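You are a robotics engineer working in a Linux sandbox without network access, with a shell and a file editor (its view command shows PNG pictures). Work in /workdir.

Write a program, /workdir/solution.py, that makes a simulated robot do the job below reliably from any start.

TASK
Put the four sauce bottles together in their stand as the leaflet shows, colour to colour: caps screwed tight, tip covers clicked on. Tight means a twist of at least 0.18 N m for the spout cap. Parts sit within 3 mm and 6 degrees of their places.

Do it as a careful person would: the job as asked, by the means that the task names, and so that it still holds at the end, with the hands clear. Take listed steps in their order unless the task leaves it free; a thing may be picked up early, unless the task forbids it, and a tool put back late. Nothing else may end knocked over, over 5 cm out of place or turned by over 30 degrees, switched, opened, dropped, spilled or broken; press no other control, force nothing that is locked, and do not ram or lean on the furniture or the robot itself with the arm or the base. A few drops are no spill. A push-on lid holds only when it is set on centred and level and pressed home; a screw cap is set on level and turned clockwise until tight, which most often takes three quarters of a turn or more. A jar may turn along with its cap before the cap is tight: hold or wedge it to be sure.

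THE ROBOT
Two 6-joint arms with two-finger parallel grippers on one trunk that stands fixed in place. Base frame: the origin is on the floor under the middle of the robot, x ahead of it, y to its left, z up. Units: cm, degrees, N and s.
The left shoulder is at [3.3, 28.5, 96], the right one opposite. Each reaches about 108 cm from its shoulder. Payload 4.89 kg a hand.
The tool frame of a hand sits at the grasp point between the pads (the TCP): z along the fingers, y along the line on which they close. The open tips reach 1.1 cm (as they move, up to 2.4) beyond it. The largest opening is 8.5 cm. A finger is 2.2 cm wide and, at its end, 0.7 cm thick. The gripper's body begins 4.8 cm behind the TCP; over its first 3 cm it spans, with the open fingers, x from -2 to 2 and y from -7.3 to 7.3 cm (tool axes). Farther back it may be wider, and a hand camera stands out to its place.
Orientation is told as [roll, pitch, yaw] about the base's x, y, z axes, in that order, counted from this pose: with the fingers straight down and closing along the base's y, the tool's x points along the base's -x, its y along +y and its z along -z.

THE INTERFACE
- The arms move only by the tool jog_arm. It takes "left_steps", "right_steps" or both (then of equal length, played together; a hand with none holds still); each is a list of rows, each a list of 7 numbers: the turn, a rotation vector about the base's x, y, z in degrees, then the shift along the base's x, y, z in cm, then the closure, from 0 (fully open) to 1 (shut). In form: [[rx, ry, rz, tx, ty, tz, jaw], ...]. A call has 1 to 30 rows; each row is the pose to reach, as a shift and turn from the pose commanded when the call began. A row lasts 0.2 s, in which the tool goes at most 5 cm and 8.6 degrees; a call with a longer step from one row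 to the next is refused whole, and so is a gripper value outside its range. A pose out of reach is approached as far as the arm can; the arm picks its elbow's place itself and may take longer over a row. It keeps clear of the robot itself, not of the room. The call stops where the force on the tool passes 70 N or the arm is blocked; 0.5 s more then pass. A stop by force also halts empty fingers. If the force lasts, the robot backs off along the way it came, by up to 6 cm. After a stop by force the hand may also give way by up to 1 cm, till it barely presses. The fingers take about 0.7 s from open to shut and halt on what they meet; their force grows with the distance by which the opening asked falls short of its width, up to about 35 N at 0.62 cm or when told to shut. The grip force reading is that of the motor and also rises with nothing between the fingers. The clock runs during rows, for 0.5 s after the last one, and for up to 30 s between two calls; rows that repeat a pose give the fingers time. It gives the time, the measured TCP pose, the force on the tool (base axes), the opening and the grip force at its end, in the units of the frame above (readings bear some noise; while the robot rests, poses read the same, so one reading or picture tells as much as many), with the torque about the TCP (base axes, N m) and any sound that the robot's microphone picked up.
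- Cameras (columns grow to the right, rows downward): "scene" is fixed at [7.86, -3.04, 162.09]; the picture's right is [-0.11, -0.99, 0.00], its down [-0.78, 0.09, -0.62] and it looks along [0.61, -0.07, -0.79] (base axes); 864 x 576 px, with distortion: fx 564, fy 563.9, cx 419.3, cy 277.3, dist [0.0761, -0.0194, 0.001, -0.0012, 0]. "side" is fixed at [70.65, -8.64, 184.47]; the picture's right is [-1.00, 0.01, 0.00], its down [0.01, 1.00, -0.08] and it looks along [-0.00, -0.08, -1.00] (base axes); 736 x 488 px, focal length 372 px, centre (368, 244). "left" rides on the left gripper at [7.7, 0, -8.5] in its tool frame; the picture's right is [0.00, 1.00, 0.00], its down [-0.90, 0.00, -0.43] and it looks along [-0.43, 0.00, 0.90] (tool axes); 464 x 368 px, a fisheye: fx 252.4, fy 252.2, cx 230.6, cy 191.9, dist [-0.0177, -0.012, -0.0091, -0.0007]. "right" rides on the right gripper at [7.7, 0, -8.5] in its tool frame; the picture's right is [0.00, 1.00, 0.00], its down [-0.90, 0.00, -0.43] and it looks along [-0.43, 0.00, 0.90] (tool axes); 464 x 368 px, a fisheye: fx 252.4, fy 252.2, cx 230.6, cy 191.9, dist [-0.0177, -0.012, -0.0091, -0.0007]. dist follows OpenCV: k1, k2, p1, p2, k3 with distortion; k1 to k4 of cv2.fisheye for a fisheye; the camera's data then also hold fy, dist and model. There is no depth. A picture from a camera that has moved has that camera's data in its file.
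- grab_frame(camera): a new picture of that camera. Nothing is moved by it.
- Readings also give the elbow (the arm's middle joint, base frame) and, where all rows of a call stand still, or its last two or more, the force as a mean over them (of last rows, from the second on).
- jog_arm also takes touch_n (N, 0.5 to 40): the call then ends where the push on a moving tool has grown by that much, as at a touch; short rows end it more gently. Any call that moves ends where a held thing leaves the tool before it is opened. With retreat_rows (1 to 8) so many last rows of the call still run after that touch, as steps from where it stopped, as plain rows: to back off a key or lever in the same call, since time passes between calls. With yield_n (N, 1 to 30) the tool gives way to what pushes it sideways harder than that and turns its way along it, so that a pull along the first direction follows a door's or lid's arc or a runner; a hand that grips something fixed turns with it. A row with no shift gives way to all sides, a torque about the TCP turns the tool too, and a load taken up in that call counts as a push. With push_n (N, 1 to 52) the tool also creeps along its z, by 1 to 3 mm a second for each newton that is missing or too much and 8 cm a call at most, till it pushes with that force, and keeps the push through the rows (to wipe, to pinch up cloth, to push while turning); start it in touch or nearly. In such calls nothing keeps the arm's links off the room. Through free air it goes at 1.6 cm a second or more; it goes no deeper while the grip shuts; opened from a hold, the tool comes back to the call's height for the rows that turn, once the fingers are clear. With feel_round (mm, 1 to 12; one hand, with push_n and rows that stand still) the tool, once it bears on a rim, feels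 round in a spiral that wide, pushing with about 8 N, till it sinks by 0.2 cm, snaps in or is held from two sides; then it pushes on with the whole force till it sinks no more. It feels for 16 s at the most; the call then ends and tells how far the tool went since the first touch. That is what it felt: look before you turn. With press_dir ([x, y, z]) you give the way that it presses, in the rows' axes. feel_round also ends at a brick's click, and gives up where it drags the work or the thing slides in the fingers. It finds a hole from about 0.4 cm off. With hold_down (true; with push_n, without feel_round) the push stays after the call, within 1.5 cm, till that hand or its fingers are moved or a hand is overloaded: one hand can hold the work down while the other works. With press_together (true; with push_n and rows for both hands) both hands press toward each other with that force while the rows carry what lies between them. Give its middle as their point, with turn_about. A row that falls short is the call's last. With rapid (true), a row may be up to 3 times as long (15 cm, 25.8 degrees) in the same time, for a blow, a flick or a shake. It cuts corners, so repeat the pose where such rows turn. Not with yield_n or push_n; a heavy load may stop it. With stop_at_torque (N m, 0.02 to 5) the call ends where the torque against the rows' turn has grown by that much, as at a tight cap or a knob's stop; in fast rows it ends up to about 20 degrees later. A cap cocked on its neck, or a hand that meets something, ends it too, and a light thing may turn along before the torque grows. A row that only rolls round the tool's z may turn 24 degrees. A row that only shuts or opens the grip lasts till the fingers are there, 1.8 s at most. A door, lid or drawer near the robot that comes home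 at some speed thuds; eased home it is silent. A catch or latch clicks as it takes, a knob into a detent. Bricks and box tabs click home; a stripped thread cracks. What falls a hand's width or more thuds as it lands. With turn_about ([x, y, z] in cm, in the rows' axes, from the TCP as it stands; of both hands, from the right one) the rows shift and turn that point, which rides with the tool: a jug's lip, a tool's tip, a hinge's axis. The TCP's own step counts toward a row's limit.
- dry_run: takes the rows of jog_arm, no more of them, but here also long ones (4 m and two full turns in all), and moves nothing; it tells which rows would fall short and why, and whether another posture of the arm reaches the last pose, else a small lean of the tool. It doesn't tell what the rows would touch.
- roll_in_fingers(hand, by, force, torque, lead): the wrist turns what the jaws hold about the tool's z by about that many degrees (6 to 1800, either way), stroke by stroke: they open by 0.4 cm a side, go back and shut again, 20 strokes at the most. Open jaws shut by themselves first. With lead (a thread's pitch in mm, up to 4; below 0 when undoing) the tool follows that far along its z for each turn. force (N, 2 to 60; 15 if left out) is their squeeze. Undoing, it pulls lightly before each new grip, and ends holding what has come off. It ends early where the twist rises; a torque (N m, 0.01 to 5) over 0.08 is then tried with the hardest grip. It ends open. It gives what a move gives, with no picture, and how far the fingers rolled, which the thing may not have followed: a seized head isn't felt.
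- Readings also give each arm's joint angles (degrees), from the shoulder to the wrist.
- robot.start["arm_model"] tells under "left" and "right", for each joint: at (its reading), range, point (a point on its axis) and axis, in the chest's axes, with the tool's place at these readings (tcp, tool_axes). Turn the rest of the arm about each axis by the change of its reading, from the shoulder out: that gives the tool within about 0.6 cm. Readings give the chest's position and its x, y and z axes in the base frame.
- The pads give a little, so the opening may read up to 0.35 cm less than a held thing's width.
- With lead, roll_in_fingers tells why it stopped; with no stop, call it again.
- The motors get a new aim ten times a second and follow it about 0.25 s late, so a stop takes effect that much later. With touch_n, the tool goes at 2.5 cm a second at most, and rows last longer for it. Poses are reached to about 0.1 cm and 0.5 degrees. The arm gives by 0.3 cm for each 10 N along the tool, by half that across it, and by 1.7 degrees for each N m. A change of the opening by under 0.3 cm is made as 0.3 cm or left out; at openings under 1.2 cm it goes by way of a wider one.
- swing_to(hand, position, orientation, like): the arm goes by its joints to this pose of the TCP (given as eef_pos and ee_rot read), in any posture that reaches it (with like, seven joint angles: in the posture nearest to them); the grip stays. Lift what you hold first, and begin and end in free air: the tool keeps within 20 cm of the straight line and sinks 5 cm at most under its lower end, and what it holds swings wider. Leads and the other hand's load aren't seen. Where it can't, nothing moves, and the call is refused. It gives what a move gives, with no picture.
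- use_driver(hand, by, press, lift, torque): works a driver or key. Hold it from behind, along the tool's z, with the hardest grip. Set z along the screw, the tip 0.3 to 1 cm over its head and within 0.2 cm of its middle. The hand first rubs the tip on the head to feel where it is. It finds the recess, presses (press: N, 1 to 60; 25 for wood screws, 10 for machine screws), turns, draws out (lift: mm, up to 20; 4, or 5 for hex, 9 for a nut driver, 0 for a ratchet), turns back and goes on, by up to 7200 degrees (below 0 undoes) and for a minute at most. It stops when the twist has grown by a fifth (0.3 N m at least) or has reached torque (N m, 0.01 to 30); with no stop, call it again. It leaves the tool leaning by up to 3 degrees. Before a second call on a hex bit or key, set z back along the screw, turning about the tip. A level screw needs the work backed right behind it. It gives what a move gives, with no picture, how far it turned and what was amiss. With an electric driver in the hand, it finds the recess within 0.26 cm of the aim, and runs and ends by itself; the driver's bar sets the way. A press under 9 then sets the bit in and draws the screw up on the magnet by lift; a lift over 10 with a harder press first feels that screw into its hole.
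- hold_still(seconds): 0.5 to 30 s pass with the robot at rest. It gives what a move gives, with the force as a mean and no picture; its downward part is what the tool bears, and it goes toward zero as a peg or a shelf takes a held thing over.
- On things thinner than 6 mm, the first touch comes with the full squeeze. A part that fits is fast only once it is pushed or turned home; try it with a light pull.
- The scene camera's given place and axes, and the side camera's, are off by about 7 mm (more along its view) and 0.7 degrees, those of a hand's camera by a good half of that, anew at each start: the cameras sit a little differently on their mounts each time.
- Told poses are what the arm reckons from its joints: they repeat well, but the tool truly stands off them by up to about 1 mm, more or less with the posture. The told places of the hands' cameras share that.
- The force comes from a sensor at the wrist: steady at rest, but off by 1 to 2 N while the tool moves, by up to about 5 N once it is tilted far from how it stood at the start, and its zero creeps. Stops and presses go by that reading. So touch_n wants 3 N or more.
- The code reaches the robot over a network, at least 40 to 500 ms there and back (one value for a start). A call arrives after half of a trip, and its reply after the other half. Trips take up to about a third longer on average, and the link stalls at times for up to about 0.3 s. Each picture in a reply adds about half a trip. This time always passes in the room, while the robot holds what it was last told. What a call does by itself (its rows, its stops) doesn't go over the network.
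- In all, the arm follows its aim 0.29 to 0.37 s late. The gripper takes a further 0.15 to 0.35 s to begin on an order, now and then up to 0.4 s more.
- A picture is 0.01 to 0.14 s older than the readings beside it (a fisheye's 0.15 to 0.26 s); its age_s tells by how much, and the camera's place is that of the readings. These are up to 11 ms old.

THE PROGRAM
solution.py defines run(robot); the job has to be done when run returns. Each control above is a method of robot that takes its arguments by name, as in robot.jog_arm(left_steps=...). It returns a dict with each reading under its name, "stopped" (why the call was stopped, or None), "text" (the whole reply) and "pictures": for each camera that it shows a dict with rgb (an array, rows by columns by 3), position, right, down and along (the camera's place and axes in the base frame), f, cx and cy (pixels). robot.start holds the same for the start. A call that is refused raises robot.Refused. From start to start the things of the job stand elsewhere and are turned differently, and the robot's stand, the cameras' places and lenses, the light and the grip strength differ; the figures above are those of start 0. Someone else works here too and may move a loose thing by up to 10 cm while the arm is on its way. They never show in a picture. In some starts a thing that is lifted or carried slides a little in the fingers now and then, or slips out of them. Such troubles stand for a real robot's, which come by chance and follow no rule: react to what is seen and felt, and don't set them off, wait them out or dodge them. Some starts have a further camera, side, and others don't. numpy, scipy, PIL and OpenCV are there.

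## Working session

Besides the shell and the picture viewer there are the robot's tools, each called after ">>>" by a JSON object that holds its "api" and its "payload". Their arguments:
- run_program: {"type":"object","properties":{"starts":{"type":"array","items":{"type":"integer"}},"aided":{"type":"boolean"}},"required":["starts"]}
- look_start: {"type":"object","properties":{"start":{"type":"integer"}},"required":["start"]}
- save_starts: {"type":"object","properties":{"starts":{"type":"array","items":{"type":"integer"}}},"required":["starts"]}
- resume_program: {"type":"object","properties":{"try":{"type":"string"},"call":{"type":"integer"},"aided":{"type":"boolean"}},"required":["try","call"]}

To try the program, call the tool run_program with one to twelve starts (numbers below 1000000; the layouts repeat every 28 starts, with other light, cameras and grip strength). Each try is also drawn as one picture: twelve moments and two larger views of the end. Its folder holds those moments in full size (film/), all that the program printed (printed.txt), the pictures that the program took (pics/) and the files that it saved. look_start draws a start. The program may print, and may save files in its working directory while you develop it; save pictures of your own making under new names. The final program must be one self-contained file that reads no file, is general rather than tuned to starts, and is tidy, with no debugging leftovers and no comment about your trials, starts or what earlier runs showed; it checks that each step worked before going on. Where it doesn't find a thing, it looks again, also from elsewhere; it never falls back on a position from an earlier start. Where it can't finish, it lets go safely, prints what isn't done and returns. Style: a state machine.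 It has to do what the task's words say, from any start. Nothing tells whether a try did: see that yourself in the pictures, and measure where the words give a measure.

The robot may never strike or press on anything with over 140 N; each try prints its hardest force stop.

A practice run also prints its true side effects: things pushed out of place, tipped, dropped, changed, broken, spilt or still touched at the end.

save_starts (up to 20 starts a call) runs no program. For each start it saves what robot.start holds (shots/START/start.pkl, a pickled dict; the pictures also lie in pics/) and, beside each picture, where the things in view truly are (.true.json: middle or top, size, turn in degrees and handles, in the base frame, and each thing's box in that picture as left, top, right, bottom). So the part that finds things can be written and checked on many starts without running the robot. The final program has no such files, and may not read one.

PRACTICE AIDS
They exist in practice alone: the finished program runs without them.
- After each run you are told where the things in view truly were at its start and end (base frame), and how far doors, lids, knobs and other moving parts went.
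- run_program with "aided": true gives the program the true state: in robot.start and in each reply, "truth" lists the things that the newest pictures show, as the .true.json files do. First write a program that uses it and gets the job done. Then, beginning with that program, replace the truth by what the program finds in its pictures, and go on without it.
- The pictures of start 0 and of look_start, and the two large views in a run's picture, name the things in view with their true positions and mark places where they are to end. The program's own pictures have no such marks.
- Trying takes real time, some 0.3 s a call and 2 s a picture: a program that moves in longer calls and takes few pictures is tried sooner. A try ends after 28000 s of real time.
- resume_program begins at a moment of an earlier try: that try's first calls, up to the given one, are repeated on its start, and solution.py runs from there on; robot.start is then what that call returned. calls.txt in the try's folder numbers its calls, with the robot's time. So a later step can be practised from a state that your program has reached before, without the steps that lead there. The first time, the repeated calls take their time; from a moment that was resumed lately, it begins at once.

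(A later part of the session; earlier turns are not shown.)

```bash
cd /workdir/dev; cat src/4_survey.py; cat harness.py sub.py lay.py
```

```text
# ------------------------------------------------------------- finding things by their edges

def edge(start, end, step, count=24):
    """A pattern of point pairs along a line: the first of each is brighter and lies a step off it."""
    points = np.linspace(start, end, count)
    return np.array([points + step, points - step])


def ring(bright, dark, count=32):
    """A pattern of point pairs on two circles."""
    ways = np.array([heading(360 * n / count) for n in range(count)])
    return np.array([ways * bright, ways * dark])


def contrast(views, pairs, layer="light", limit=9.0):
    """The mean step between the paired points of patterns (..., 2, count, 3)."""
    total = seen = 0
    for view in views:
        pixels = view.project(pairs)
        shown = view.under(view.open, pixels).all(-2)
        values = sample(getattr(view, layer), pixels)
        total = total + (np.clip(values[..., 0, :] - values[..., 1, :], -limit, limit) * shown).sum(-1)
        seen = seen + shown.sum(-1)
    return total / np.maximum(seen, 0.6 * pairs.shape[-2])


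def search(pattern, score, frame, ranges, rounds=2):
    """The frame, shifted and turned within ranges of (half, step) for u, v and yaw, where a pattern scores best."""
    halves, steps = np.array(ranges, float).T
    best = np.zeros(3)
    for _ in range(rounds + 1):
        trials = best + grid(*map(span, halves, steps))
        shape = (-1,) + (1,) * (pattern.ndim - 1)
        flat = (pattern[..., 0] + 1j * pattern[..., 1]) * np.exp(1j * np.radians(trials[:, 2])).reshape(shape)
        flat += (trials[:, 0] + 1j * trials[:, 1]).reshape(shape)
        scores = score(frame.point(np.stack(np.broadcast_arrays(flat.real, flat.imag, pattern[..., 2]), -1)))
        best = trials[scores.argmax()]
        halves, steps = np.minimum(halves, steps), steps / 3
    return Frame(frame.point([*best[:2], 0]), frame.yaw + best[2]), scores.max()


FIXED = (0, 1)
ORDERS = np.array(list(permutations(range(4))))
LABEL_UPWARD = np.array([0, sin(radians(LABEL_LEAN)), cos(radians(LABEL_LEAN))])
LABEL_SPOTS = STAND_LABELS[:, None] + np.array([[u, 0, 0] + LABEL_UPWARD * w
                                                 for u in np.linspace(-2.8, 2.8, 5) for w in (-0.6, 0.6)])


def label_cover(views, spots):
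    """For the spots (..., 4, count, 3) of the stand's labels: how well each colour covers each label."""
    cover = []
    for colour in SAUCES:
        shares = [view.shows(spots, colour).mean(-1) for view in views]
        cover.append(np.sort(shares, 0)[-2:].mean(0))
    return np.stack(cover, -1)


def find_stand(views):
    """The stand's frame and the order of its colours, from the row of labels; None if it is not in view."""
    pitch, guesses = STAND_LABELS[1, 0] - STAND_LABELS[0, 0], []
    for view in views:
        spots = [(colour, view.on_level(blob.ray, TABLE_TOP + STAND_LABELS[0, 2]))
                 for colour in SAUCES for blob in view.blobs(colour)]
        for (first, a), (second, b) in combinations(spots, 2):
            if first != second and abs(norm(a - b) - pitch) < 1.0:
                yaw = azimuth_of(b - a if np.cross(b - a, a)[2] > 0 else a - b)
                between = Frame(at_height((a + b) / 2, TABLE_TOP), yaw)
                guesses += [Frame(between.point([n * pitch, -STAND_LABELS[0, 1], 0]), yaw) for n in (-1, 0, 1)]
    if not guesses:
        return None

    def score(spots):
        return label_cover(views, spots)[..., range(4), ORDERS].mean(-1).max(-1)

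    guess = guesses[score(np.array([frame.point(LABEL_SPOTS) for frame in guesses])).argmax()]
    stand = search(LABEL_SPOTS, score, guess, [(0.9, 0.3), (0.9, 0.3), (4, 2)], rounds=0)[0]
    cover = label_cover(views, stand.point(LABEL_SPOTS))[range(4), ORDERS]
    best = cover.sum(1).argmax()
    if (np.sort(cover[best])[:2] < (0.05, 0.45)).any():
        return None
    return refine_stand(views, stand), [SAUCES[n] for n in ORDERS[best]]


def refine_stand(views, stand):
    """The stand's frame, to a fraction of a pixel, from the borders of its labels."""
    gap = 1.3 * min(view.scale(stand.origin) for view in views)
    borders = []
    for label, side in product(STAND_LABELS, (1, -1)):
        long_side = label + side * LABEL_HALF[1] * LABEL_UPWARD + [[-2.8, 0, 0], [2.8, 0, 0]]
        short_side = label + [side * LABEL_HALF[0], 0, 0] + np.outer((-0.5, 0.5), LABEL_UPWARD)
        borders += [edge(*long_side, -side * gap * unit([0, 1, 0.4]), 5), edge(*short_side, [-side * gap, 0, 0], 3)]
    return search(np.concatenate(borders, 1), lambda pairs: contrast(views, pairs, "chroma"), stand,
                  [(3.0, 0.15), (0.6, 0.15), (1.5, 0.75)])[0]


def find_table(views, stand):
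    """The table's frame, at its front left corner, and its width up to the wall."""
    def score(pairs):
        return contrast(views, pairs, limit=0.5)

    front = search(edge([-35, 0, 0], [35, 0, 0], [0, 0.5, 0]), score, Frame(stand.point([0, -22, 0]), stand.yaw),
                   [FIXED, (14, 0.5), (30, 1.0)], rounds=1)[0]
    table = search(edge([0, 2, 0], [0, 45, 0], [0.5, 0, 0]), score, Frame(front.point([-44, 0, 0]), front.yaw),
                   [(16, 0.4), FIXED, FIXED], rounds=1)[0]
    seam = np.concatenate([edge([side, 1, 0], [side, 60, 0], [side, 0, 0], 60) for side in (0.6, -0.6)], 1)
    wall = search(seam, lambda pairs: contrast(views, pairs, limit=0.1), Frame(table.point([97, 0, 0]), table.yaw),
                  [(7, 0.25), FIXED, FIXED], rounds=1)[0]
    return table, table.local(wall.origin)[0]


def find_leaflet(views, table, width):
    """The frame at the middle of the leaflet's lower edge."""
    def score(pairs):
        return contrast(views, pairs, limit=0.25)

    half, upward = LEAFLET_WIDTH / 2, np.array([0, sin(radians(LEAFLET_LEAN)), cos(radians(LEAFLET_LEAN))])
    foot = edge([-15, 0, 0], [15, 0, 0], [0, 0.35, 0], 20)
    sides = [edge([side * half, 0, 0] + upward, [side * half, 0, 0] + 10 * upward, [-side * 0.35, 0, 0], 8)
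             for side in (1, -1)]
    leaflet = Frame(table.point([width / 2 - 4, 47, 0]), table.yaw)
    leaflet = search(foot, score, leaflet, [FIXED, (11, 0.35), (21, 1.5)], rounds=1)[0]
    return search(np.concatenate([foot] + sides, 1), score, leaflet, [(16, 0.35), FIXED, FIXED], rounds=1)[0]


MAP_STEP = 0.2


def table_map(room, z):
    """A lattice of points over the table, as rows and columns."""
    columns, rows = np.meshgrid(np.arange(0, room.table_width, MAP_STEP), np.arange(0, TABLE_DEPTH, MAP_STEP))
    return room.table.point(np.dstack([columns, rows, np.full_like(rows, z - TABLE_TOP)]))


def find_trays(views, room):
    spots = table_map(room, TRAY_RIM)
    teal = sum(view.shows(spots, "teal").astype(int) for view in views)
    seen = sum(view.shows(spots).astype(int) for view in views)
    mask = morph(teal > 0.5 * seen, cv2.MORPH_OPEN, 5).astype(np.uint8)
    trays = []
    for contour in cv2.findContours(mask, cv2.RETR_EXTERNAL, cv2.CHAIN_APPROX_SIMPLE)[0]:
        middle, size, yaw = cv2.minAreaRect(contour)
        if min(size) * MAP_STEP > 12:
            frame = Frame(room.table.point([*np.multiply(middle, MAP_STEP), 0]), room.table.yaw + yaw)
            trays.append((frame, np.multiply(size, MAP_STEP / 2)))
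    return trays


def ring_map(view, spots, bright, dark):
    """For each spot of a lattice: how much brighter than a dark circle the bright circles are, all round."""
    pixels = view.project(spots)
    light, reach = sample(view.light, pixels), round(max(*bright, dark) / MAP_STEP) + 1
    steps = []
    for radius in bright:
        for sector in np.split(ring(radius, dark, 36), 6, axis=1):
            kernel = np.zeros((2 * reach + 1, 2 * reach + 1), np.float32)
            for circle, sign in zip((sector[..., :2] / MAP_STEP).round().astype(int) + reach, (1, -1)):
                np.add.at(kernel, tuple(circle.T), sign / len(circle))
            steps.append(cv2.filter2D(light, -1, kernel))
    shown = morph(view.under(view.open, pixels), cv2.MORPH_ERODE, 2 * reach - 3)
    return np.sort(steps, 0)[1] * shown


def peaks(scores, spots, least, apart):
    """The spots with the highest scores, best first."""
    found, scores = [], scores.copy()
    while scores.max() > least and len(found) < 25:
        found.append(spots[np.unravel_index(scores.argmax(), scores.shape)])
        scores[norm(spots - found[-1]) < apart] = 0
    return found


def find_seals(views, room):
    """Dark rings that lie on the ribs, the trays or the table."""
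    found = []
    for floor in (RIB_TOP, TABLE_TOP + 0.3):
        spots = table_map(room, floor + SEAL_CORD)
        scores = np.sort([ring_map(view, spots, (1.2, 2.9), SEAL_RADIUS) for view in views], 0)[-2:].mean(0)
        for spot in peaks(scores * (room.to_stand(spots) > 1.5), spots, 0.17, 3.5):
            if all(norm(spot - seal.middle) > 3.5 for seal in found):
                found.append(Part("seal", "black", spot))
    return found


def bottle_wall(view, foot, heights):
    """Pixels of the side of a standing bottle that faces a camera, a row for each height; None if not in view."""
    facing = unit((view.origin - foot) * FLAT)
    rim = np.array([foot + BOTTLE_RADIUS * facing @ turn(UP * angle) for angle in span(56, 14)])
    pixels = view.project(np.array([rim + UP * height for height in heights]))
    steep = angle_between(view.origin - foot - UP * LABEL_BAND[1], UP) < 10
    return None if steep or not view.under(view.open, pixels).all() else pixels


def label_evidence(views, foot):
    """How much darker than its body the label of a bottle that stands here is, and how well each colour covers it."""
    steps, covers = [], [np.zeros(4)]
    for view in views:
        pixels = bottle_wall(view, foot, (LABEL_BAND[0] + 0.8, LABEL_BAND[1] - 0.8, 3.0, 4.2, 11.0))
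        if pixels is not None:
            pale = np.log(sample(view.rgb.min(-1), pixels) + 12).mean(1)
            steps.append(np.clip(min(pale[2:4].mean(), pale[4]) - pale[:2].mean(), 0, 0.4))
            covers.append([view.under(view.colours[colour], pixels[:2]).mean() for colour in SAUCES])
    return sum(steps) / max(len(steps), 2), np.sort(covers, 0)[-2:].mean(0)


def find_bottles(views, room):
    """Bottles that stand outside the stand: a dark mouth in a white ring, with a label below."""
    feet = table_map(room, TABLE_TOP)
    feet[..., 2] = room.floor_under(feet)
    rings = np.array([ring_map(view, feet + UP * BOTTLE_HEIGHT, (NECK_RADIUS,), 1.15) for view in views])
    scores = rings.clip(0, 0.3).sum(0) / np.maximum((rings != 0).sum(0), 2.5) * (room.to_stand(feet) > 2)
    likely = []
    for foot in peaks(scores, feet, 0.04, 2.5):
        step, cover = label_evidence(views, foot)
        likely.append((scores[norm(feet - foot) == 0][0] * step * 10 * (cover + 0.1), foot))
    if not likely:
        return []
    fitness = np.array([fitness for fitness, _ in likely])
    return [Part("bottle", SAUCES[colour], likely[n][1] + UP * BOTTLE_HEIGHT / 2)
            for n, colour in zip(*linear_sum_assignment(np.sqrt(fitness), maximize=True)) if fitness[n, colour] > 0.02]
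"""Development wrapper: logs calls, pictures and truth, saves the job at each step for resuming."""
import sys, os, pickle, time, traceback, glob
sys.path.insert(0,'/workdir/dev')
import numpy as np
import sol as S
np.set_printoptions(precision=2,suppress=True,linewidth=200)
class Proxy:
    def __init__(s,r,n=0):
        s.r=r; s.start=r.start; s.Refused=r.Refused; s.n=n; s.calls=open('trace.txt','w'); s.job=None; s.state=''; s.last=r.start; s.k=0; s.t0=time.time()
        os.makedirs('log',exist_ok=True)
    def jog_arm(s,**kw):
        s.k+=1
        if s.k>s.most or time.time()-s.t0>s.secs: raise Stop
        L=s.r.jog_arm(**kw); s.n+=1; s.last=L
        h='left' if 'left_steps' in kw else 'right'; rows=kw[h+'_steps']
        ex=[l for l in L['text'].split('\n') if l.startswith('heard')]
        print(s.n,s.state,h[0],len(rows),np.round(rows[-1],2),{k:(np.round(v,2) if k=='turn_about' else v) for k,v in kw.items() if 'steps' not in k},'->',L[h+'_eef_pos'],L[h+'_ee_rot'],'F',L[h+'_wrist_force'],'T',L[h+'_wrist_torque'],'w',L[h+'_opening'],L['stopped'] or '',ex or '','t',L['t'],file=s.calls,flush=True)
        if ex and 'snap' not in ex[0]: print('   ',s.n,s.state,ex)
        return L
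    def grab_frame(s,camera):
        r=s.r.grab_frame(camera=camera); s.n+=1
        j=s.job; a=[a for a in j.arms if a.hand==camera][0]
        e=dict(tag=f'{s.n} {s.state} {j.sauce} {j.kind}',n=s.n,state=s.state,cam=camera,pic=r['pictures'][camera],truth=r.get('truth'),read={k:v for k,v in s.last.items() if k not in('pictures','text','truth')},kind=j.kind,sauce=j.sauce,part=j.part,held=a.held,room=j.room,mount=None if a.lens is None else (a.lens.mount,a.lens.white))
        pickle.dump(e,open(f'log/{s.n:04d}.pkl','wb')); print(s.n,s.state,'picture',camera,file=s.calls,flush=True)
        return r
STATES='survey next_step find_part search pick_up set_aside bring set_on let_go push_seal run_down click_on check_fit tighten recover finish give_up'.split()
class Stop(Exception): pass
def run(robot,resume=None,until=None,limit=None,verbose=True,most=1500,secs=1500):
    P=Proxy(robot); P.most=most; P.secs=secs; job=S.Job(P); P.job=job
    if resume:
        d=pickle.load(open(glob.glob(f'/workdir/runs/{resume[0]}*/log/job{resume[1]:04d}.pkl')[0],'rb')); P.n=resume[1]
        job.room.__dict__.update(d['room'].__dict__); job.tight=d['tight']
        for a,(lens,op) in zip(job.arms,d['arms']): a.lens=lens; a.opening=op
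    def wrap(name):
        f=getattr(S.Job,name)
        def g():
            P.state=name
            if name=='next_step':
                pickle.dump(dict(room=job.room,tight=job.tight,arms=[(a.lens,a.opening) for a in job.arms]),open(f'log/job{P.n:04d}.pkl','wb'))
            n=P.n; r=f(job)
            if name=='next_step':
                if verbose: print(f'[{P.n}] {job.sauce} {job.kind} t={P.last["t"]}',flush=True)
                if until and job.kind==until: raise Stop
            if name=='find_part' and job.grasp and verbose and r.__name__=='pick_up':
                g=job.grasp; print('   ',n,job.part.middle,'tilt %.0f az %.0f'%(job.part.tilt,S.azimuth_of(job.part.axis)),g.arm.hand,g.purpose,S.HOLDS[job.kind].index(g.hold),'lean %.0f'%g.pose.lean)
            if name=='search': print('   ',n,'search')
            if limit and sum(job.setbacks.values())>=limit: raise Stop
            return r
        g.__name__=name; setattr(job,name,g)
    for n in [n for n in dir(S.Job) if n in STATES or n in getattr(S,'MORE',())]: wrap(n)
    if resume: job.survey=job.next_step
    try: job.run()
    except Stop: print('stopped by harness')
    except Exception: traceback.print_exc(file=sys.stdout)
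    print('calls',P.n,'t',P.last['t'],'cpu %.0f'%time.process_time(),'setbacks',sum(job.setbacks.values()))
def sub(f,a,b):
    import glob
    f=glob.glob('/workdir/dev/src/%s*.py'%f)[0]
    s=open(f).read(); assert s.count(a)>=1,(f,a); open(f,'w').write(s.replace(a,b))
def between(f,a,b,new):
    import glob
    f=glob.glob('/workdir/dev/src/%s*.py'%f)[0]
    s=open(f).read(); i=s.index(a); j=s.index(b,i) if b else len(s); open(f,'w').write(s[:i]+new+s[j:])
"lay.py [-s] starts: survey from logged pictures (-s: redo), check against truth, plan every part"
from m import *
import time
from collections import Counter
NAMES={'bottle':'bottle','seal':'neck seal','valve':'drip valve','cap':'spout cap','cover':'tip cover'}
class L:
    def __init__(s): s.reply={}; [s.set(h,S.PARKED[h],8.53) for h in S.HANDS]
    def set(s,h,pose,w): s.reply.update({h+'_eef_pos':pose.position,h+'_ee_rot':S.Rotation.from_matrix(pose.rotation@S.FINGERS_DOWN).as_euler('xyz',degrees=True),h+'_opening':w})
def survey_views(s):
    if s<38:
        sys.path.insert(0,'/workdir/tmp'); import t7
        vs,T,O=t7.views(s); return vs,T
    E=[pickle.load(open(f,'rb')) for f in sorted(glob.glob(f'/workdir/runs/03[12]_start{s}/log/[0-9]*.pkl'))]
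    vs=[]
    for h in('left','right'):
        P=[e['pic'] for e in E if e['cam']==h]; l=S.Lens(P[0]); l.calibrate(P); vs+=[S.View(p,l,8.53) for p in P]
    T={(t['name'],tuple(t['centre'])):t for e in E for t in e['truth'] or []}
    return vs,list(T.values())
def room_of(s,redo=False):
    f=f'/workdir/tmp/lay{s}.pkl'
    if os.path.exists(f) and not redo: return pickle.load(open(f,'rb'))
    vs,T=survey_views(s); room=S.Room(); found=S.find_stand(vs)
    room.table,room.table_width=S.find_table(vs,found[0]); room.leaflet=S.find_leaflet(vs,room.table,room.table_width)
    room.trays=S.find_trays(vs,room); room.stand,room.order=found
    for kind in S.SEATS:
        for c,n in Counter(S.colour_of(kind,x) for x in S.SAUCES).items(): room.loose+=S.detect(vs,room,kind,c,n)
    room.ribs=[S.Frame(S.at_height(p.middle,72),room.table.yaw) for p in room.loose if p.kind=='seal']
    pickle.dump((room,T),open(f,'wb')); return room,T
def arms_of(r):
    l=L(); arms=[S.Arm(l,h,r) for h in S.HANDS]; arms[0].other,arms[1].other=arms[1],arms[0]; return arms
def check(s,r,T):
    out=[]
    for t in T:
        k=[k for k,n in NAMES.items() if t['name'].endswith(n)]
        if not k: continue
        P=[p for p in r.loose if p.kind==k[0]]; p=min(P,key=lambda p:S.norm(p.middle-t['centre'])); d=S.norm(p.middle-t['centre'])
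        if d>0.6 or abs(p.tilt-t['tilt'])>8: out.append(f"{t['name']} {t['centre']} tilt {t['tilt']}: d={d:.1f} tilt {p.tilt:.0f}")
    miss=[(k,c) for k in S.SEATS for c,n in Counter(S.colour_of(k,x) for x in S.SAUCES).items() if sum((p.kind,p.colour)==(k,c) for p in r.loose)<n]
    print(s,'truth',len(T),'missing',miss,'trays',len(r.trays),out,flush=True)
def plan(s,r):
    r=pickle.loads(pickle.dumps(r)); arms=arms_of(r); out=[]
    for kind in S.SEATS:
        for sauce in r.order:
            P=[p for p in r.loose if p.kind==kind and p.colour==S.colour_of(kind,sauce)]
            if P:
                p=P[0]; txt=f"{sauce[0]}{kind} {S.norm((p.middle-S.ARM_BASE['right'])*S.FLAT):.0f}/{p.tilt:.0f}:"
                for n in range(4):
                    t=time.time(); g=S.plan_grasp(arms,p,sauce)
                    if not g: txt+='NONE'; break
                    txt+=f" {g.arm.hand[0]}{g.purpose}{S.HOLDS[kind].index(g.hold) if g.hold in S.HOLDS[kind] else ''}({g.pose.lean:.0f},c{g.cost:.0f}"+(f",{time.time()-t:.0f}s)" if time.time()-t>2 else ')')
                    if g.purpose=='fit': break
                    r.loose.remove(p)
                    if g.purpose=='push': p=p.moved(p.middle+g.way)
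                    else: p=S.plan_drop(g.arm,g.held,g.hold,S.drop_rotation(g.pose.rotation,g.held,g.purpose),p,sauce,g.purpose=='move').part
                    r.loose.append(p)
                r.loose.remove(p)
                if not g or n>(kind=='cap') or g.cost>9 or g.arm.hand=='left' or 'move' in txt: out.append(txt)
            r.fitted[kind,sauce]=r.seat(kind,sauce)
        if kind=='cap': out+=[f'NO TIGHTEN {x}' for x in r.order if S.plan_tightening(arms,x) is None]
    print('    ',' | '.join(out),flush=True)
if __name__=='__main__':
    redo='-s' in sys.argv
    for s in [int(a) for a in sys.argv[1:] if a[0]!='-']:
        r,T=room_of(s,redo); check(s,r,T)
        if '-n' not in sys.argv: plan(s,r)
```

```bash
cd /workdir/runs; ls | tail -8; d=$(ls -d 030*); sed -n 1,75p $d/trace.txt | cut -c1-230
```

```text
032_start49
032_start50
032_start51
032_start52
032_start53
032_start54
032_start55
033_start53
269 find_part r 13 [ -6.83 -14.7  -44.7   24.43 -25.69  -6.17   0.3 ] {} -> [98.48, -39.68, 87.16] [-11.5, -9.5, 1.0] F [0.2, 0.0, -0.3] T [-0.01, 0.02, -0.01] w 5.97   t 481.2
270 find_part picture right
271 pick_up r 12 [  4.97 -16.81 -46.56   0.73  -0.8   -7.24   0.33] {} -> [99.26, -40.43, 79.95] [-0.1, -22.8, -49.2] F [0.1, 0.0, -1.5] T [-0.05, -0.03, 0.0] w 5.68   t 484.8
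272 pick_up picture right
273 pick_up r 2 [ 0.29  0.13  1.11 -0.01 -0.05 -0.06  0.33] {} -> [99.23, -40.53, 79.9] [0.3, -22.4, -48.4] F [-0.2, -0.3, -0.7] T [0.0, -0.06, 0.02] w 5.68   t 486.8
274 pick_up r 5 [-0.26  0.14  0.16  0.61 -0.6  -4.42  0.33] {'touch_n': 6.0} -> [99.85, -41.14, 75.49] [-0.5, -22.4, -48.1] F [0.1, 0.3, -1.0] T [-0.08, -0.01, -0.02] w 5.68   t 489.5
275 pick_up r 3 [0. 0. 0. 0. 0. 0. 1.] {} -> [99.85, -41.13, 75.51] [-0.4, -22.4, -48.1] F [0.3, 0.0, 1.8] T [-0.07, -0.01, -0.03] w 4.47   t 491.4
276 pick_up r 4 [ 0.    0.    0.   -0.59  0.65  4.41  1.  ] {} -> [99.24, -40.42, 79.86] [-0.5, -22.4, -48.1] F [0.7, -0.2, -1.4] T [0.0, 0.05, -0.02] w 4.47   t 492.9
277 set_aside r 20 [  4.37   1.88 -86.79 -16.51  10.43   3.43   1.  ] {} -> [82.72, -30.0, 83.31] [-2.2, -18.6, -134.3] F [-0.8, -0.2, 0.4] T [0.0, -0.11, 0.04] w 4.47   t 498.3
278 set_aside r 6 [ -3.63   1.97 -13.2   -1.87   1.64  -2.62   1.  ] {} -> [80.86, -28.34, 80.66] [-0.3, -22.5, -147.9] F [-0.9, 0.1, 0.2] T [-0.05, -0.12, 0.06] w 4.47   t 500.2
279 set_aside r 8 [ 0.   0.   0.  -0.  -0.  -3.3  1. ] {'touch_n': 4} -> [80.88, -28.38, 77.37] [-0.3, -22.5, -147.9] F [-1.3, -0.1, 0.4] T [-0.03, -0.18, 0.08] w 4.47   t 502.5
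280 set_aside r 12 [ 0.   0.   0.  -0.  -0.  -1.6  1. ] {'touch_n': 4} -> [80.88, -28.37, 76.08] [-0.3, -22.5, -147.9] F [-1.2, -0.2, 1.2] T [-0.03, -0.14, 0.05] w 4.47 stopped in row 12 (right hand): the force on the tool changed
281 set_aside r 3 [0.   0.   0.   0.   0.   0.   0.33] {} -> [80.88, -28.37, 76.08] [-0.3, -22.5, -147.9] F [-1.4, 0.1, 0.5] T [-0.05, -0.18, 0.07] w 5.68   t 507.2
282 set_aside r 4 [0.   0.   0.   0.75 0.46 4.41 0.33] {} -> [81.63, -27.93, 80.49] [-0.3, -22.5, -147.9] F [-0.9, -0.2, -0.2] T [-0.03, -0.09, 0.01] w 5.68   t 508.7
283 find_part r 20 [ 29.84   4.91 117.86  -0.49  -1.03   1.7    0.3 ] {} -> [81.18, -28.98, 82.18] [-3.2, 2.6, -27.3] F [0.2, 0.6, -0.1] T [-0.11, 0.04, 0.02] w 6.0   t 513.5
284 find_part r 8 [ 2.52 -3.31 27.22 -0.67 -0.19  0.07  0.3 ] {} -> [80.48, -29.15, 82.26] [-0.1, -0.1, 0.0] F [-0.1, 0.2, 0.3] T [-0.06, -0.01, 0.01] w 6.0   t 515.8
285 find_part picture right
286 pick_up r 16 [ 11.84 -43.83  28.46  -2.31  -0.84  -2.33   0.33] {} -> [78.14, -29.98, 79.92] [-0.3, -44.9, 30.2] F [2.8, 1.2, -1.0] T [-0.04, 0.18, 0.05] w 5.68   t 520.1
287 pick_up picture right
288 pick_up r 4 [ 0.23  0.02  0.28  1.5   0.83 -4.13  0.33] {'touch_n': 6.0} -> [79.61, -29.17, 75.79] [0.3, -45.1, 29.8] F [2.7, 1.1, -0.7] T [-0.04, 0.21, 0.05] w 5.68   t 523.4
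289 pick_up r 3 [0. 0. 0. 0. 0. 0. 1.] {} -> [79.69, -29.16, 75.83] [0.3, -45.1, 29.8] F [2.5, 1.2, -0.5] T [-0.08, 0.2, 0.02] w 4.47   t 525.9
290 pick_up r 4 [ 0.    0.    0.   -1.49 -0.87  4.16  1.  ] {} -> [78.23, -30.0, 79.93] [0.4, -45.1, 29.8] F [3.0, 1.2, -1.3] T [-0.04, 0.18, 0.05] w 4.47   t 527.4
291 set_aside r 20 [-67.88  51.85  25.15   1.28   0.8    6.72   1.  ] {} -> [79.46, -29.2, 86.7] [-8.5, 39.1, 61.8] F [-0.6, -0.9, -1.2] T [-0.02, 0.01, 0.03] w 4.47   t 532.2
292 set_aside r 10 [-13.11  10.7   11.83   0.31   1.51  -6.57   1.  ] {} -> [79.77, -27.7, 80.06] [-0.1, 54.9, 80.0] F [-1.3, -1.2, -1.8] T [-0.11, -0.01, 0.14] w 4.47   t 534.9
293 set_aside r 8 [ 0.   0.   0.  -0.  -0.  -3.3  1. ] {'touch_n': 4} -> [79.78, -27.69, 76.82] [-0.2, 54.9, 80.0] F [-1.3, -0.9, -1.8] T [-0.14, 0.0, 0.15] w 4.47   t 537.2
294 set_aside r 12 [ 0.   0.   0.  -0.  -0.  -1.6  1. ] {'touch_n': 4} -> [79.76, -27.69, 75.53] [-0.2, 54.9, 80.0] F [-0.6, -1.3, -1.3] T [-0.13, 0.02, 0.1] w 4.47 stopped in row 12 (right hand): the force on the tool changed by 
295 set_aside r 3 [0.   0.   0.   0.   0.   0.   0.33] {} -> [79.76, -27.69, 75.53] [-0.2, 54.9, 80.0] F [-1.0, -1.0, -1.3] T [-0.1, 0.02, 0.12] w 5.68   t 541.9
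296 set_aside r 4 [0.   0.   0.   0.35 2.04 3.99 0.33] {} -> [80.13, -25.65, 79.51] [-0.2, 54.9, 80.0] F [-1.2, -1.0, -1.7] T [-0.15, -0.01, 0.1] w 5.68   t 543.4
297 find_part r 19 [ 38.28 -45.31 -73.47   0.55  -2.56   3.84   0.3 ] {} -> [80.66, -28.17, 83.32] [0.3, 0.1, -0.1] F [0.5, 0.6, 0.4] T [-0.11, 0.08, 0.02] w 6.0   t 548.0
298 find_part picture right
299 pick_up r 4 [-0.3  -0.1   0.15 -1.29  0.39 -3.41  0.33] {} -> [79.43, -27.86, 79.94] [-0.2, 0.2, 0.0] F [0.5, 0.4, 0.3] T [-0.06, 0.07, 0.03] w 5.68   t 549.9
300 pick_up picture right
301 pick_up r 2 [ 0.2  -0.2   0.05 -0.06  0.09 -0.03  0.33] {} -> [79.34, -27.75, 79.96] [-0.2, 0.2, 0.0] F [0.2, 0.5, 0.0] T [-0.08, 0.03, 0.03] w 5.68   t 551.7
302 pick_up r 5 [ 0.2  -0.2   0.05  0.03 -0.02 -4.55  0.33] {'touch_n': 6.0} -> [79.34, -27.73, 75.38] [0.2, -0.4, 0.5] F [-0.2, 0.3, 0.5] T [-0.07, -0.04, 0.02] w 5.68   t 554.5
303 pick_up r 2 [-0.2   0.4  -0.45  0.03 -0.04  0.03  0.33] {} -> [79.36, -27.84, 75.4] [-0.2, 0.2, 0.0] F [0.1, 0.2, 0.3] T [-0.06, 0.01, 0.01] w 5.68   t 555.5
304 pick_up r 3 [0. 0. 0. 0. 0. 0. 1.] {} -> [79.36, -27.83, 75.41] [-0.2, 0.2, 0.0] F [0.1, 0.2, 0.7] T [-0.05, -0.01, 0.02] w 4.41   t 557.5
305 pick_up r 4 [0.  0.  0.  0.  0.  4.5 1. ] {} -> [79.34, -27.84, 79.93] [-0.2, 0.2, 0.0] F [0.1, 0.2, -0.5] T [-0.05, -0.01, 0.02] w 4.41   t 559.0
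306 bring r 18 [  0.27  -0.11  44.97 -18.48  30.85  14.66   1.  ] {} -> [60.9, 3.11, 94.54] [0.2, -0.2, 44.8] F [0.8, 0.1, 0.4] T [-0.06, 0.1, 0.0] w 4.41   t 563.4
307 bring picture right
308 set_on r 3 [-0.14 -0.23 -0.   -1.9  -2.03  0.    1.  ] {} -> [59.01, 1.04, 94.54] [-0.1, 0.0, 44.7] F [0.4, 0.4, -0.3] T [-0.1, 0.05, 0.0] w 4.41   t 564.8
309 set_on r 4 [ 0.21 -0.16  0.1  -0.01  0.04 -5.02  1.  ] {} -> [58.97, 1.07, 89.52] [-0.1, -0.6, 44.8] F [0.4, 0.3, 0.3] T [-0.06, 0.05, 0.02] w 4.41   t 566.3
310 set_on r 20 [ 0.    0.    0.   -0.   -0.   -2.25  1.  ] {'touch_n': 4} -> [58.97, 1.05, 88.43] [-0.2, -0.5, 44.8] F [0.1, 0.2, 1.5] T [-0.12, 0.06, 0.03] w 4.41 stopped in row 13 (right hand): the force on the tool changed by 
311 run_down r 25 [  -0.   -0. -180.    0.    0.    0.    1.] {'turn_about': array([ 0.01,  0.06, -0.  ]), 'push_n': 12} -> [59.12, 1.21, 88.23] [0.0, 0.0, -135.2] F [0.0, -0.3, 11.6] T [-0.06, 0.08, 0.02] w 4.41   t 575.2
312 run_down r 3 [0.   0.   0.   0.   0.   0.   0.37] {} -> [59.14, 1.22, 88.25] [-0.1, -0.2, -135.2] F [0.1, 0.2, -0.1] T [-0.06, 0.01, 0.01] w 5.45   t 577.5
313 run_down r 22 [  0.     0.   155.     0.     0.     0.     0.37] {'turn_about': array([-0.16, -0.11, -0.  ])} -> [58.7, 1.04, 87.63] [-0.1, -0.6, 20.0] F [0.6, 0.2, 0.2] T [-0.05, 0.09, 0.02] w 5.45   t 582.7
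314 run_down r 22 [  0.     0.   155.     0.     0.     0.     0.37] {'turn_about': array([ 0.28,  0.07, -0.  ])} -> [59.24, 1.07, 87.64] [0.0, -0.6, 174.6] F [0.2, 0.2, 0.1] T [-0.04, 0.03, 0.01] w 5.45   t 587.8
315 run_down r 3 [0. 0. 0. 0. 0. 0. 1.] {} -> [59.24, 1.07, 87.66] [0.0, -0.6, 174.7] F [0.1, 0.2, 0.0] T [-0.05, 0.01, 0.02] w 4.47   t 589.7
316 run_down r 22 [  -0.   -0. -155.    0.    0.    0.    1.] {'turn_about': array([-0.26,  0.04, -0.  ]), 'push_n': 12} -> [58.86, 1.07, 87.5] [-0.1, -0.8, 19.9] F [1.8, -0.4, 12.4] T [0.03, 0.0, 0.0] w 4.47   t 594.8
317 run_down r 22 [  -0.   -0. -155.    0.    0.    0.    1.] {'turn_about': array([0.12, 0.04, 0.  ]), 'push_n': 12} -> [59.02, 1.16, 87.37] [0.5, -0.3, -135.1] F [0.7, -0.3, 12.1] T [-0.09, -0.02, 0.02] w 4.47   t 599.9
318 run_down r 3 [0.   0.   0.   0.   0.   0.   0.37] {} -> [59.02, 1.13, 87.4] [0.5, -0.3, -135.1] F [0.1, 0.1, 0.2] T [-0.03, 0.02, 0.01] w 5.37   t 601.8
319 run_down r 22 [  0.     0.   155.     0.     0.     0.     0.37] {'turn_about': array([-0.04, -0.02,  0.  ])} -> [58.9, 1.14, 86.87] [-0.1, -0.5, 19.8] F [0.5, 0.3, -0.3] T [-0.05, 0.08, 0.0] w 5.37   t 606.9
320 run_down r 22 [  0.     0.   155.     0.     0.     0.     0.37] {'turn_about': array([ 0.08, -0.03,  0.  ])} -> [58.98, 1.03, 86.8] [0.0, -0.6, 175.0] F [0.7, -0.1, 0.1] T [0.0, 0.09, 0.01] w 5.37   t 612.0
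321 run_down r 3 [0. 0. 0. 0. 0. 0. 1.] {} -> [58.98, 1.04, 86.81] [0.0, -0.6, 175.0] F [0.5, 0.2, 0.2] T [-0.05, 0.07, 0.01] w 4.47   t 613.9
322 run_down r 22 [  -0.   -0. -155.    0.    0.    0.    1.] {'turn_about': array([0.  , 0.07, 0.  ]), 'push_n': 12} -> [59.05, 1.23, 86.72] [-0.2, -0.8, 19.9] F [-0.5, -1.2, 12.0] T [-0.11, 0.08, 0.0] w 4.47   t 619.1
323 run_down r 22 [  -0.   -0. -155.    0.    0.    0.    1.] {'turn_about': array([-0.07, -0.12,  0.  ]), 'push_n': 12} -> [59.0, 0.95, 86.72] [0.0, -0.4, -135.1] F [0.2, -0.2, 11.8] T [-0.16, 0.15, 0.04] w 4.47   t 624.2
324 run_down r 3 [0.   0.   0.   0.   0.   0.   0.37] {} -> [59.01, 0.94, 86.74] [-0.1, -0.4, -135.1] F [0.1, 0.4, 0.4] T [-0.06, 0.0, 0.01] w 5.37   t 626.3
325 run_down r 8 [ 0.    0.   40.    0.    0.    0.    0.37] {'turn_about': array([-0.03,  0.17,  0.  ])} -> [58.94, 0.95, 86.12] [0.0, -0.5, -95.1] F [0.3, 0.4, -0.1] T [-0.1, 0.06, 0.01] w 5.37   t 628.6
326 run_down r 3 [0. 0. 0. 0. 0. 0. 1.] {} -> [58.93, 1.0, 86.24] [0.1, -0.4, -95.1] F [0.0, 0.0, 2.8] T [-0.02, 0.11, 0.0] w 4.61   t 630.9
327 run_down r 8 [ -0.  -0. -40.   0.   0.   0.   1.] {'turn_about': array([0.05, 0.11, 0.  ]), 'push_n': 12} -> [58.98, 1.08, 86.17] [-0.1, -0.1, -135.0] F [-0.2, 1.2, 12.1] T [-0.05, 0.11, 0.02] w 4.61   t 633.2
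328 run_down r 3 [0.   0.   0.   0.   0.   0.   0.37] {} -> [58.97, 1.12, 86.23] [-0.1, -0.1, -135.0] F [0.4, 0.2, 0.0] T [-0.05, 0.07, -0.01] w 5.37   t 635.8
329 run_down r 5 [0.   0.   0.   0.   0.   6.   0.37] {} -> [58.92, 1.0, 91.7] [-0.1, -0.1, -135.0] F [0.3, 0.4, -0.4] T [-0.09, 0.05, 0.01] w 5.37   t 637.5
330 check_fit r 3 [0.  0.  0.  0.  0.  0.  0.3] {} -> [58.92, 1.0, 91.69] [-0.1, -0.1, -135.0] F [0.2, 0.3, -0.5] T [-0.06, 0.03, 0.01] w 5.97   t 639.1
331 check_fit picture right
332 find_part r 20 [  0.02  -0.14  15.    36.23 -28.48  -5.4    0.3 ] {} -> [95.09, -27.44, 86.28] [-0.2, -0.3, -119.9] F [0.6, 0.6, 0.7] T [-0.11, 0.05, 0.02] w 5.97   t 644.2
333 find_part r 3 [ 0.16 -0.32 -0.1   0.63  0.09 -2.93  0.3 ] {} -> [95.73, -27.33, 83.31] [0.3, -0.1, -120.1] F [0.1, 0.0, 0.0] T [-0.04, 0.02, 0.04] w 5.97   t 645.5
334 find_part picture right
335 pick_up r 4 [ 0.24  0.21  0.15  0.38  0.84 -3.39  0.33] {} -> [96.11, -26.51, 79.93] [0.0, 0.3, -120.1] F [0.3, 0.2, 0.0] T [-0.06, 0.04, 0.02] w 5.68   t 647.5
336 pick_up picture right
337 pick_up r 2 [-0.26  0.15  0.15  0.04  0.11  0.02  0.33] {} -> [96.21, -26.45, 79.93] [-0.2, -0.3, -120.1] F [0.3, 0.0, 0.3] T [-0.01, 0.05, 0.02] w 5.68   t 649.3
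338 pick_up r 4 [ 0.16 -0.32  0.15 -0.06  0.05 -4.48  0.33] {'touch_n': 6.0} -> [96.14, -26.36, 75.45] [0.2, -0.2, -120.1] F [-0.1, 0.2, 0.3] T [-0.05, -0.02, 0.02] w 5.68   t 652.0
339 pick_up r 3 [0. 0. 0. 0. 0. 0. 1.] {} -> [96.14, -26.37, 75.45] [0.2, -0.2, -119.8] F [0.0, 0.1, 0.6] T [-0.04, 0.01, 0.02] w 4.44   t 653.7
340 pick_up r 4 [0.  0.  0.  0.  0.  4.5 1. ] {} -> [96.14, -26.38, 80.05] [0.2, -0.2, -119.8] F [-0.2, 0.2, 0.0] T [-0.06, -0.03, -0.02] w 4.44   t 655.2
341 bring r 20 [  0.01   0.37 116.71 -19.56  19.44  12.29   1.  ] {} -> [76.56, -6.9, 92.26] [-0.1, 0.4, -3.1] F [0.7, 0.4, -0.3] T [-0.1, 0.1, 0.01] w 4.44   t 659.9
342 bring r 9 [  0.24  -0.35  48.07 -10.57   4.87   2.33   1.  ] {} -> [66.02, -2.06, 94.6] [0.2, -0.1, 45.1] F [0.3, -0.2, -0.1] T [0.01, 0.03, 0.04] w 4.44   t 662.4
343 bring picture right
```

```bash
cd /workdir/runs; d=$(ls -d 030*); grep tighten $d/trace.txt | head -52 | cut -c1-260 | sed "s/'turn_about': array(\[[^]]*\])//; s/stopped in row/STOP/" | cut -c1-175; ls $d; head -c 600 $d/calls.txt; python - <<E
import glob,os,time
fs=sorted(glob.glob('$d/log/job*.pkl'))
t0=os.path.getmtime(fs[0])
print([(f[-8:-4],round(os.path.getmtime(f)-t0)) for f in fs])
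E
```

```text
454 tighten r 20 [ -6.13 -37.71  94.41  -4.9    7.12   5.59   0.32] {} -> [69.37, -6.79, 97.12] [34.0, -2.1, -48.3] F [2.2, 1.3, -0.4] T [-0.12, 0.22, 0.04] w 5.97   t 966.5
455 tighten r 20 [-33.63 -60.42  63.73 -14.92   2.88 -10.99   0.32] {} -> [54.47, -3.9, 86.09] [0.1, -61.6, 44.4] F [3.9, 1.9, -0.8] T [-0.03, 0.17, 0.18] w 5.97   t 971.2
456 tighten r 3 [ 0.25 -0.32  0.48 -0.71 -0.2  -3.    0.32] {} -> [53.74, -4.12, 83.08] [-0.3, -62.3, 45.5] F [4.3, 2.1, -0.6] T [-0.06, 0.21, 0.21] w 5.97   t 972.5
457 tighten r 6 [-0.11  0.31 -0.27  4.39  4.39 -3.28  0.32] {'touch_n': 6.0} -> [58.13, 0.26, 79.77] [0.5, -62.0, 44.7] F [3.7, 1.4, -1.1] T [0.0, 0.12, 0.22] w 5.97   t 976.2
458 tighten r 3 [0.   0.   0.   0.   0.   0.   0.46] {} -> [58.11, 0.28, 79.81] [0.0, -61.7, 44.7] F [3.9, 1.9, -0.5] T [0.06, 0.14, 0.23] w 4.84   t 977.9
459 tighten l 20 [  0.31  -0.07   4.96  29.28 -24.68  -6.89   0.33] {} -> [59.33, 30.2, 105.08] [0.3, 0.1, 4.9] F [-0.7, -0.7, 0.7] T [0.07, -0.08, -0.01] w 5.71   t 982.7
460 tighten l 12 [ -0.29  -0.13   2.44  -0.35 -29.09 -11.54   0.33] {} -> [59.02, 1.19, 93.54] [-0.4, 0.2, 7.1] F [-0.3, -0.5, 0.3] T [0.07, -0.02, -0.01] w 5.71   t 985.8
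461 tighten l 5 [ 0.42 -0.15  0.24 -0.04 -0.08 -6.    0.33] {'touch_n': 6.0} -> [58.94, 1.09, 87.59] [0.0, -0.1, 7.5] F [0.0, -1.3, 0.5] T [0.19, 0.02, -0.01] w 5.71   t 989.1
462 tighten l 3 [0. 0. 0. 0. 0. 0. 1.] {} -> [58.94, 1.14, 87.6] [0.0, -0.1, 7.5] F [-0.9, -0.2, 3.1] T [0.16, -0.04, 0.0] w 4.47   t 991.6
463 tighten l 15 [ -0.  -0. -60.   0.   0.   0.   1.] {, 'stop_at_torque': 0.07} -> [58.95, 1.16, 87.56] [0.1, 0.0, -52.2] F [-0.7, 0.4, -0.1] T [0.12, -0.06, 0.0] w 4.47   t 
464 tighten l 3 [0.   0.   0.   0.   0.   0.   0.33] {} -> [58.95, 1.16, 87.56] [0.1, 0.0, -52.2] F [-0.5, -0.8, 0.1] T [0.11, -0.05, -0.01] w 5.68   t 997.8
465 tighten l 10 [ 0.    0.   59.54  0.    0.    0.    0.33] {} -> [58.93, 1.08, 87.58] [0.2, 0.0, 7.1] F [-0.4, -0.6, -0.1] T [0.09, -0.04, 0.0] w 5.68   t 1000.5
466 tighten l 3 [0. 0. 0. 0. 0. 0. 1.] {} -> [58.93, 1.1, 87.59] [0.3, 0.0, 7.1] F [-0.7, 0.5, 3.2] T [0.09, -0.05, -0.01] w 4.47   t 1002.8
467 tighten l 15 [ -0.  -0. -60.   0.   0.   0.   1.] {, 'stop_at_torque': 0.07} -> [58.95, 1.15, 87.52] [0.2, 0.2, -52.6] F [-0.9, -0.2, 0.2] T [0.25, -0.14, 0.02] w 4.47   t
468 tighten l 3 [0.   0.   0.   0.   0.   0.   0.33] {} -> [58.95, 1.12, 87.53] [-0.1, -0.2, -53.1] F [-0.3, -0.6, 0.0] T [0.08, -0.01, 0.0] w 5.68   t 1009.5
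469 tighten l 10 [ 0.    0.   60.44  0.    0.    0.    0.33] {} -> [58.95, 1.12, 87.54] [-0.1, -0.2, 7.4] F [-0.3, -1.1, 0.7] T [0.16, -0.02, -0.02] w 5.68   t 1012.1
470 tighten l 3 [0. 0. 0. 0. 0. 0. 1.] {} -> [58.95, 1.11, 87.56] [0.0, -0.2, 7.4] F [-0.4, -0.3, 0.9] T [0.21, 0.01, -0.01] w 4.44   t 1013.8
471 tighten l 15 [ -0.  -0. -60.   0.   0.   0.   1.] {, 'stop_at_torque': 0.07} -> [58.96, 1.15, 87.51] [0.0, 0.0, -52.3] F [-0.3, -0.1, 0.5] T [0.08, -0.02, 0.01] w 4.44   t
472 tighten l 3 [0.   0.   0.   0.   0.   0.   0.33] {} -> [58.96, 1.15, 87.51] [0.0, 0.0, -52.3] F [-0.3, -0.5, 0.4] T [0.07, -0.01, -0.02] w 5.63   t 1020.8
473 tighten l 10 [ 0.    0.   59.64  0.    0.    0.    0.33] {} -> [58.96, 1.09, 87.54] [0.0, 0.0, 7.1] F [-0.5, -0.9, 0.7] T [0.12, -0.04, -0.02] w 5.68   t 1023.5
474 tighten l 3 [0. 0. 0. 0. 0. 0. 1.] {} -> [58.96, 1.12, 87.56] [0.1, 0.0, 7.1] F [-0.1, 0.0, 0.8] T [0.09, 0.02, -0.01] w 4.47   t 1025.2
475 tighten l 15 [ -0.  -0. -60.   0.   0.   0.   1.] {, 'stop_at_torque': 0.07} -> [58.96, 1.15, 87.51] [-0.1, 0.0, -52.6] F [0.4, 0.0, 0.6] T [0.21, 0.0, 0.01] w 4.47   t 10
476 tighten l 3 [0.   0.   0.   0.   0.   0.   0.33] {} -> [58.96, 1.05, 87.55] [0.3, -0.3, -52.6] F [-0.5, -0.7, 0.7] T [0.1, -0.06, 0.0] w 5.68   t 1032.4
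477 tighten l 10 [ 0.    0.   59.94  0.    0.    0.    0.33] {} -> [59.02, 1.07, 87.56] [0.3, -0.4, 7.3] F [-0.3, -1.2, 0.1] T [0.17, -0.02, -0.02] w 5.68   t 1035.1
478 tighten l 3 [0. 0. 0. 0. 0. 0. 1.] {} -> [59.02, 1.1, 87.58] [0.0, -0.3, 7.3] F [-0.3, -0.1, 0.5] T [0.11, 0.01, -0.01] w 4.47   t 1036.8
479 tighten l 15 [ -0.  -0. -60.   0.   0.   0.   1.] {, 'stop_at_torque': 0.07} -> [58.99, 1.07, 87.53] [-0.1, 0.0, -52.8] F [-0.7, -0.5, 0.9] T [0.08, -0.13, -0.02] w 4.47  
480 tighten l 3 [0.   0.   0.   0.   0.   0.   0.33] {} -> [58.99, 1.07, 87.54] [0.1, -0.1, -52.8] F [-0.4, -0.5, 0.2] T [0.08, -0.04, -0.01] w 5.68   t 1044.0
481 tighten l 10 [ 0.    0.   60.14  0.    0.    0.    0.33] {} -> [59.0, 1.07, 87.56] [0.1, -0.2, 7.3] F [0.2, -0.3, 0.5] T [0.06, 0.04, -0.02] w 5.68   t 1046.7
482 tighten l 3 [0. 0. 0. 0. 0. 0. 1.] {} -> [59.0, 1.09, 87.57] [0.2, -0.2, 7.3] F [0.2, -0.2, 0.2] T [0.03, 0.13, -0.01] w 4.47   t 1048.6
483 tighten l 15 [ -0.  -0. -60.   0.   0.   0.   1.] {, 'stop_at_torque': 0.07} -> [58.97, 1.08, 87.52] [0.1, 0.2, -52.7] F [-0.2, -1.2, 0.4] T [0.19, 0.02, 0.0] w 4.47   t 1
484 tighten l 3 [0.   0.   0.   0.   0.   0.   0.33] {} -> [59.01, 1.07, 87.53] [0.1, 0.2, -52.7] F [-0.5, -1.2, 0.2] T [0.18, -0.05, -0.02] w 5.68   t 1054.2
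485 tighten l 10 [ 0.    0.   60.04  0.    0.    0.    0.33] {} -> [59.02, 1.12, 87.53] [0.3, -0.2, 7.1] F [0.0, -0.5, 0.2] T [0.07, 0.03, -0.03] w 5.68   t 1057.0
486 tighten l 3 [0. 0. 0. 0. 0. 0. 1.] {} -> [59.02, 1.12, 87.54] [0.3, -0.2, 7.3] F [-1.0, -0.3, 2.2] T [0.04, 0.06, -0.05] w 4.47   t 1059.5
487 tighten l 15 [ -0.  -0. -60.   0.   0.   0.   1.] {, 'stop_at_torque': 0.07} -> [59.02, 1.12, 87.47] [0.0, 0.0, -52.8] F [0.3, -0.7, 0.4] T [0.1, 0.09, 0.0] w 4.47   t 106
488 tighten l 3 [0.   0.   0.   0.   0.   0.   0.33] {} -> [59.02, 1.08, 87.58] [0.0, 0.0, -52.8] F [0.0, -0.5, 0.3] T [0.08, 0.02, -0.03] w 5.68   t 1065.7
489 tighten l 10 [ 0.    0.   60.14  0.    0.    0.    0.33] {} -> [59.05, 1.17, 87.59] [0.0, 0.0, 7.4] F [-0.6, -0.6, 0.1] T [0.07, -0.07, -0.02] w 5.68   t 1068.4
490 tighten l 2 [ 0.    0.   -0.06 -0.07 -0.06 -0.05  0.33] {} -> [58.94, 1.11, 87.5] [0.0, 0.0, 7.4] F [-0.7, -0.8, 0.3] T [0.11, -0.08, -0.02] w 5.68   t 1069.5
491 tighten l 3 [0. 0. 0. 0. 0. 0. 1.] {} -> [58.94, 1.12, 87.52] [0.1, 0.0, 7.4] F [-1.0, -0.3, 0.9] T [0.07, -0.05, -0.03] w 4.47   t 1071.4
492 tighten l 15 [ -0.  -0. -60.   0.   0.   0.   1.] {, 'stop_at_torque': 0.07} -> [59.0, 1.16, 87.45] [0.0, 0.2, -52.3] F [-2.3, -0.1, 0.5] T [0.09, 0.13, 0.02] w 4.47   t 1
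493 tighten l 3 [0.   0.   0.   0.   0.   0.   0.33] {} -> [59.03, 1.16, 87.48] [0.2, -0.1, -52.7] F [-0.9, -0.8, 0.3] T [0.09, -0.1, -0.02] w 5.68   t 1078.4
494 tighten l 10 [ 0.    0.   60.04  0.    0.    0.    0.33] {} -> [58.97, 1.17, 87.49] [0.3, -0.1, 7.2] F [-0.2, -1.3, 0.5] T [0.19, -0.01, -0.02] w 5.68   t 1081.1
495 tighten l 3 [0. 0. 0. 0. 0. 0. 1.] {} -> [58.99, 1.14, 87.54] [0.2, -0.1, 7.2] F [-0.5, -0.8, 0.3] T [0.16, -0.17, -0.04] w 4.47   t 1083.4
496 tighten l 15 [ -0.  -0. -60.   0.   0.   0.   1.] {, 'stop_at_torque': 0.07} -> [59.0, 1.14, 87.52] [0.2, -0.1, -18.7] F [-0.8, -0.5, 0.1] T [0.12, -0.04, -0.08] w 4.47 ST
497 tighten l 3 [-0.  -0.  -2.5  0.   0.   0.   1. ] {} -> [59.0, 1.13, 87.52] [0.2, -0.1, -20.9] F [-0.4, -0.5, 1.0] T [0.06, -0.06, 0.0] w 4.47   t 1087.5
498 tighten l 3 [-0.  -0.  -2.5  0.   0.   0.   1. ] {} -> [59.01, 1.13, 87.53] [0.1, -0.1, -22.6] F [0.0, -1.1, 0.9] T [0.08, 0.04, 0.47] w 4.47   t 1088.8
499 tighten l 3 [0.   0.   0.   0.   0.   0.   0.33] {} -> [59.01, 1.13, 87.53] [0.1, -0.1, -23.6] F [-0.3, -0.6, 0.2] T [0.08, -0.01, -0.02] w 5.68   t 1090.5
500 tighten l 5 [0.   0.   0.   0.   0.   6.   0.33] {} -> [58.96, 1.15, 93.49] [0.1, -0.1, -23.6] F [0.3, -1.2, 0.1] T [0.17, 0.07, -0.02] w 5.68   t 1092.2
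501 tighten r 3 [0.   0.   0.   0.   0.   0.   0.32] {} -> [58.11, 0.27, 79.78] [-0.1, -61.6, 44.8] F [4.0, 1.6, -1.6] T [0.04, 0.11, 0.22] w 5.8   t 1093.9
502 tighten r 5 [ 0.    0.    0.   -4.37 -4.37  3.29  0.32] {} -> [53.77, -4.14, 83.08] [-0.1, -61.6, 44.8] F [4.3, 1.5, -1.3] T [0.03, 0.18, 0.26] w 5.8   t 1095.7
503 tighten l 20 [ -0.03   0.11  15.73 -13.05  48.33  17.82   0.33] {} -> [45.9, 49.45, 111.33] [0.3, -0.2, -8.0] F [0.5, -0.6, 0.3] T [0.09, 0.09, -0.03] w 5.68   t 1100.6
504 tighten l 12 [ -0.29   0.22   8.   -15.9    5.55   0.67   0.33] {} -> [30.04, 55.01, 112.02] [-0.1, 0.3, 0.3] F [0.7, -1.4, 0.4] T [0.2, 0.12, -0.02] w 5.68   t 1103.7
505 tighten r 5 [ 0.32 -0.25  0.25  5.13 -4.95  0.01  0.32] {} -> [58.88, -9.05, 83.09] [0.4, -62.0, 44.3] F [3.8, 1.9, -1.0] T [-0.03, 0.16, 0.19] w 5.8   t 1105.4
calls.txt
film
film.png
log
pics
printed.txt
solution.py
trace.txt
1 1.9 s jog_arm
2 3.7 s jog_arm
3 7.2 s jog_arm
4 9.7 s jog_arm
5 9.8 s grab_frame
6 12.0 s jog_arm
7 12.1 s grab_frame
8 14.6 s jog_arm
9 14.7 s grab_frame
10 19.7 s jog_arm
11 22.2 s jog_arm
12 26.9 s jog_arm
13 28.4 s jog_arm
14 28.5 s grab_frame
15 30.9 s jog_arm
16 30.9 s grab_frame
17 33.5 s jog_arm
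18 33.6 s grab_frame
19 35.9 s jog_arm
20 36.0 s grab_frame
21 51.0 s jog_arm
22 51.1 s grab_frame
23 53.0 s jog_arm
24 53.1 s grab_frame
25 54.4 s jog_arm
26 57.1 s jog_arm
27 58.8 s jog_arm
28 60.3 s jog_arm
29 64.5 s jog_arm
30 64.5 s grab_frame
31 65.8 s jog_arm
32 66.8 s jog_arm
33 72.3 [('0268', 0), ('0331', 238), ('0367', 392), ('0418', 592), ('0453', 766), ('0502', 1142), ('0572', 1648), ('0631', 2301), ('0685', 2853)]
```

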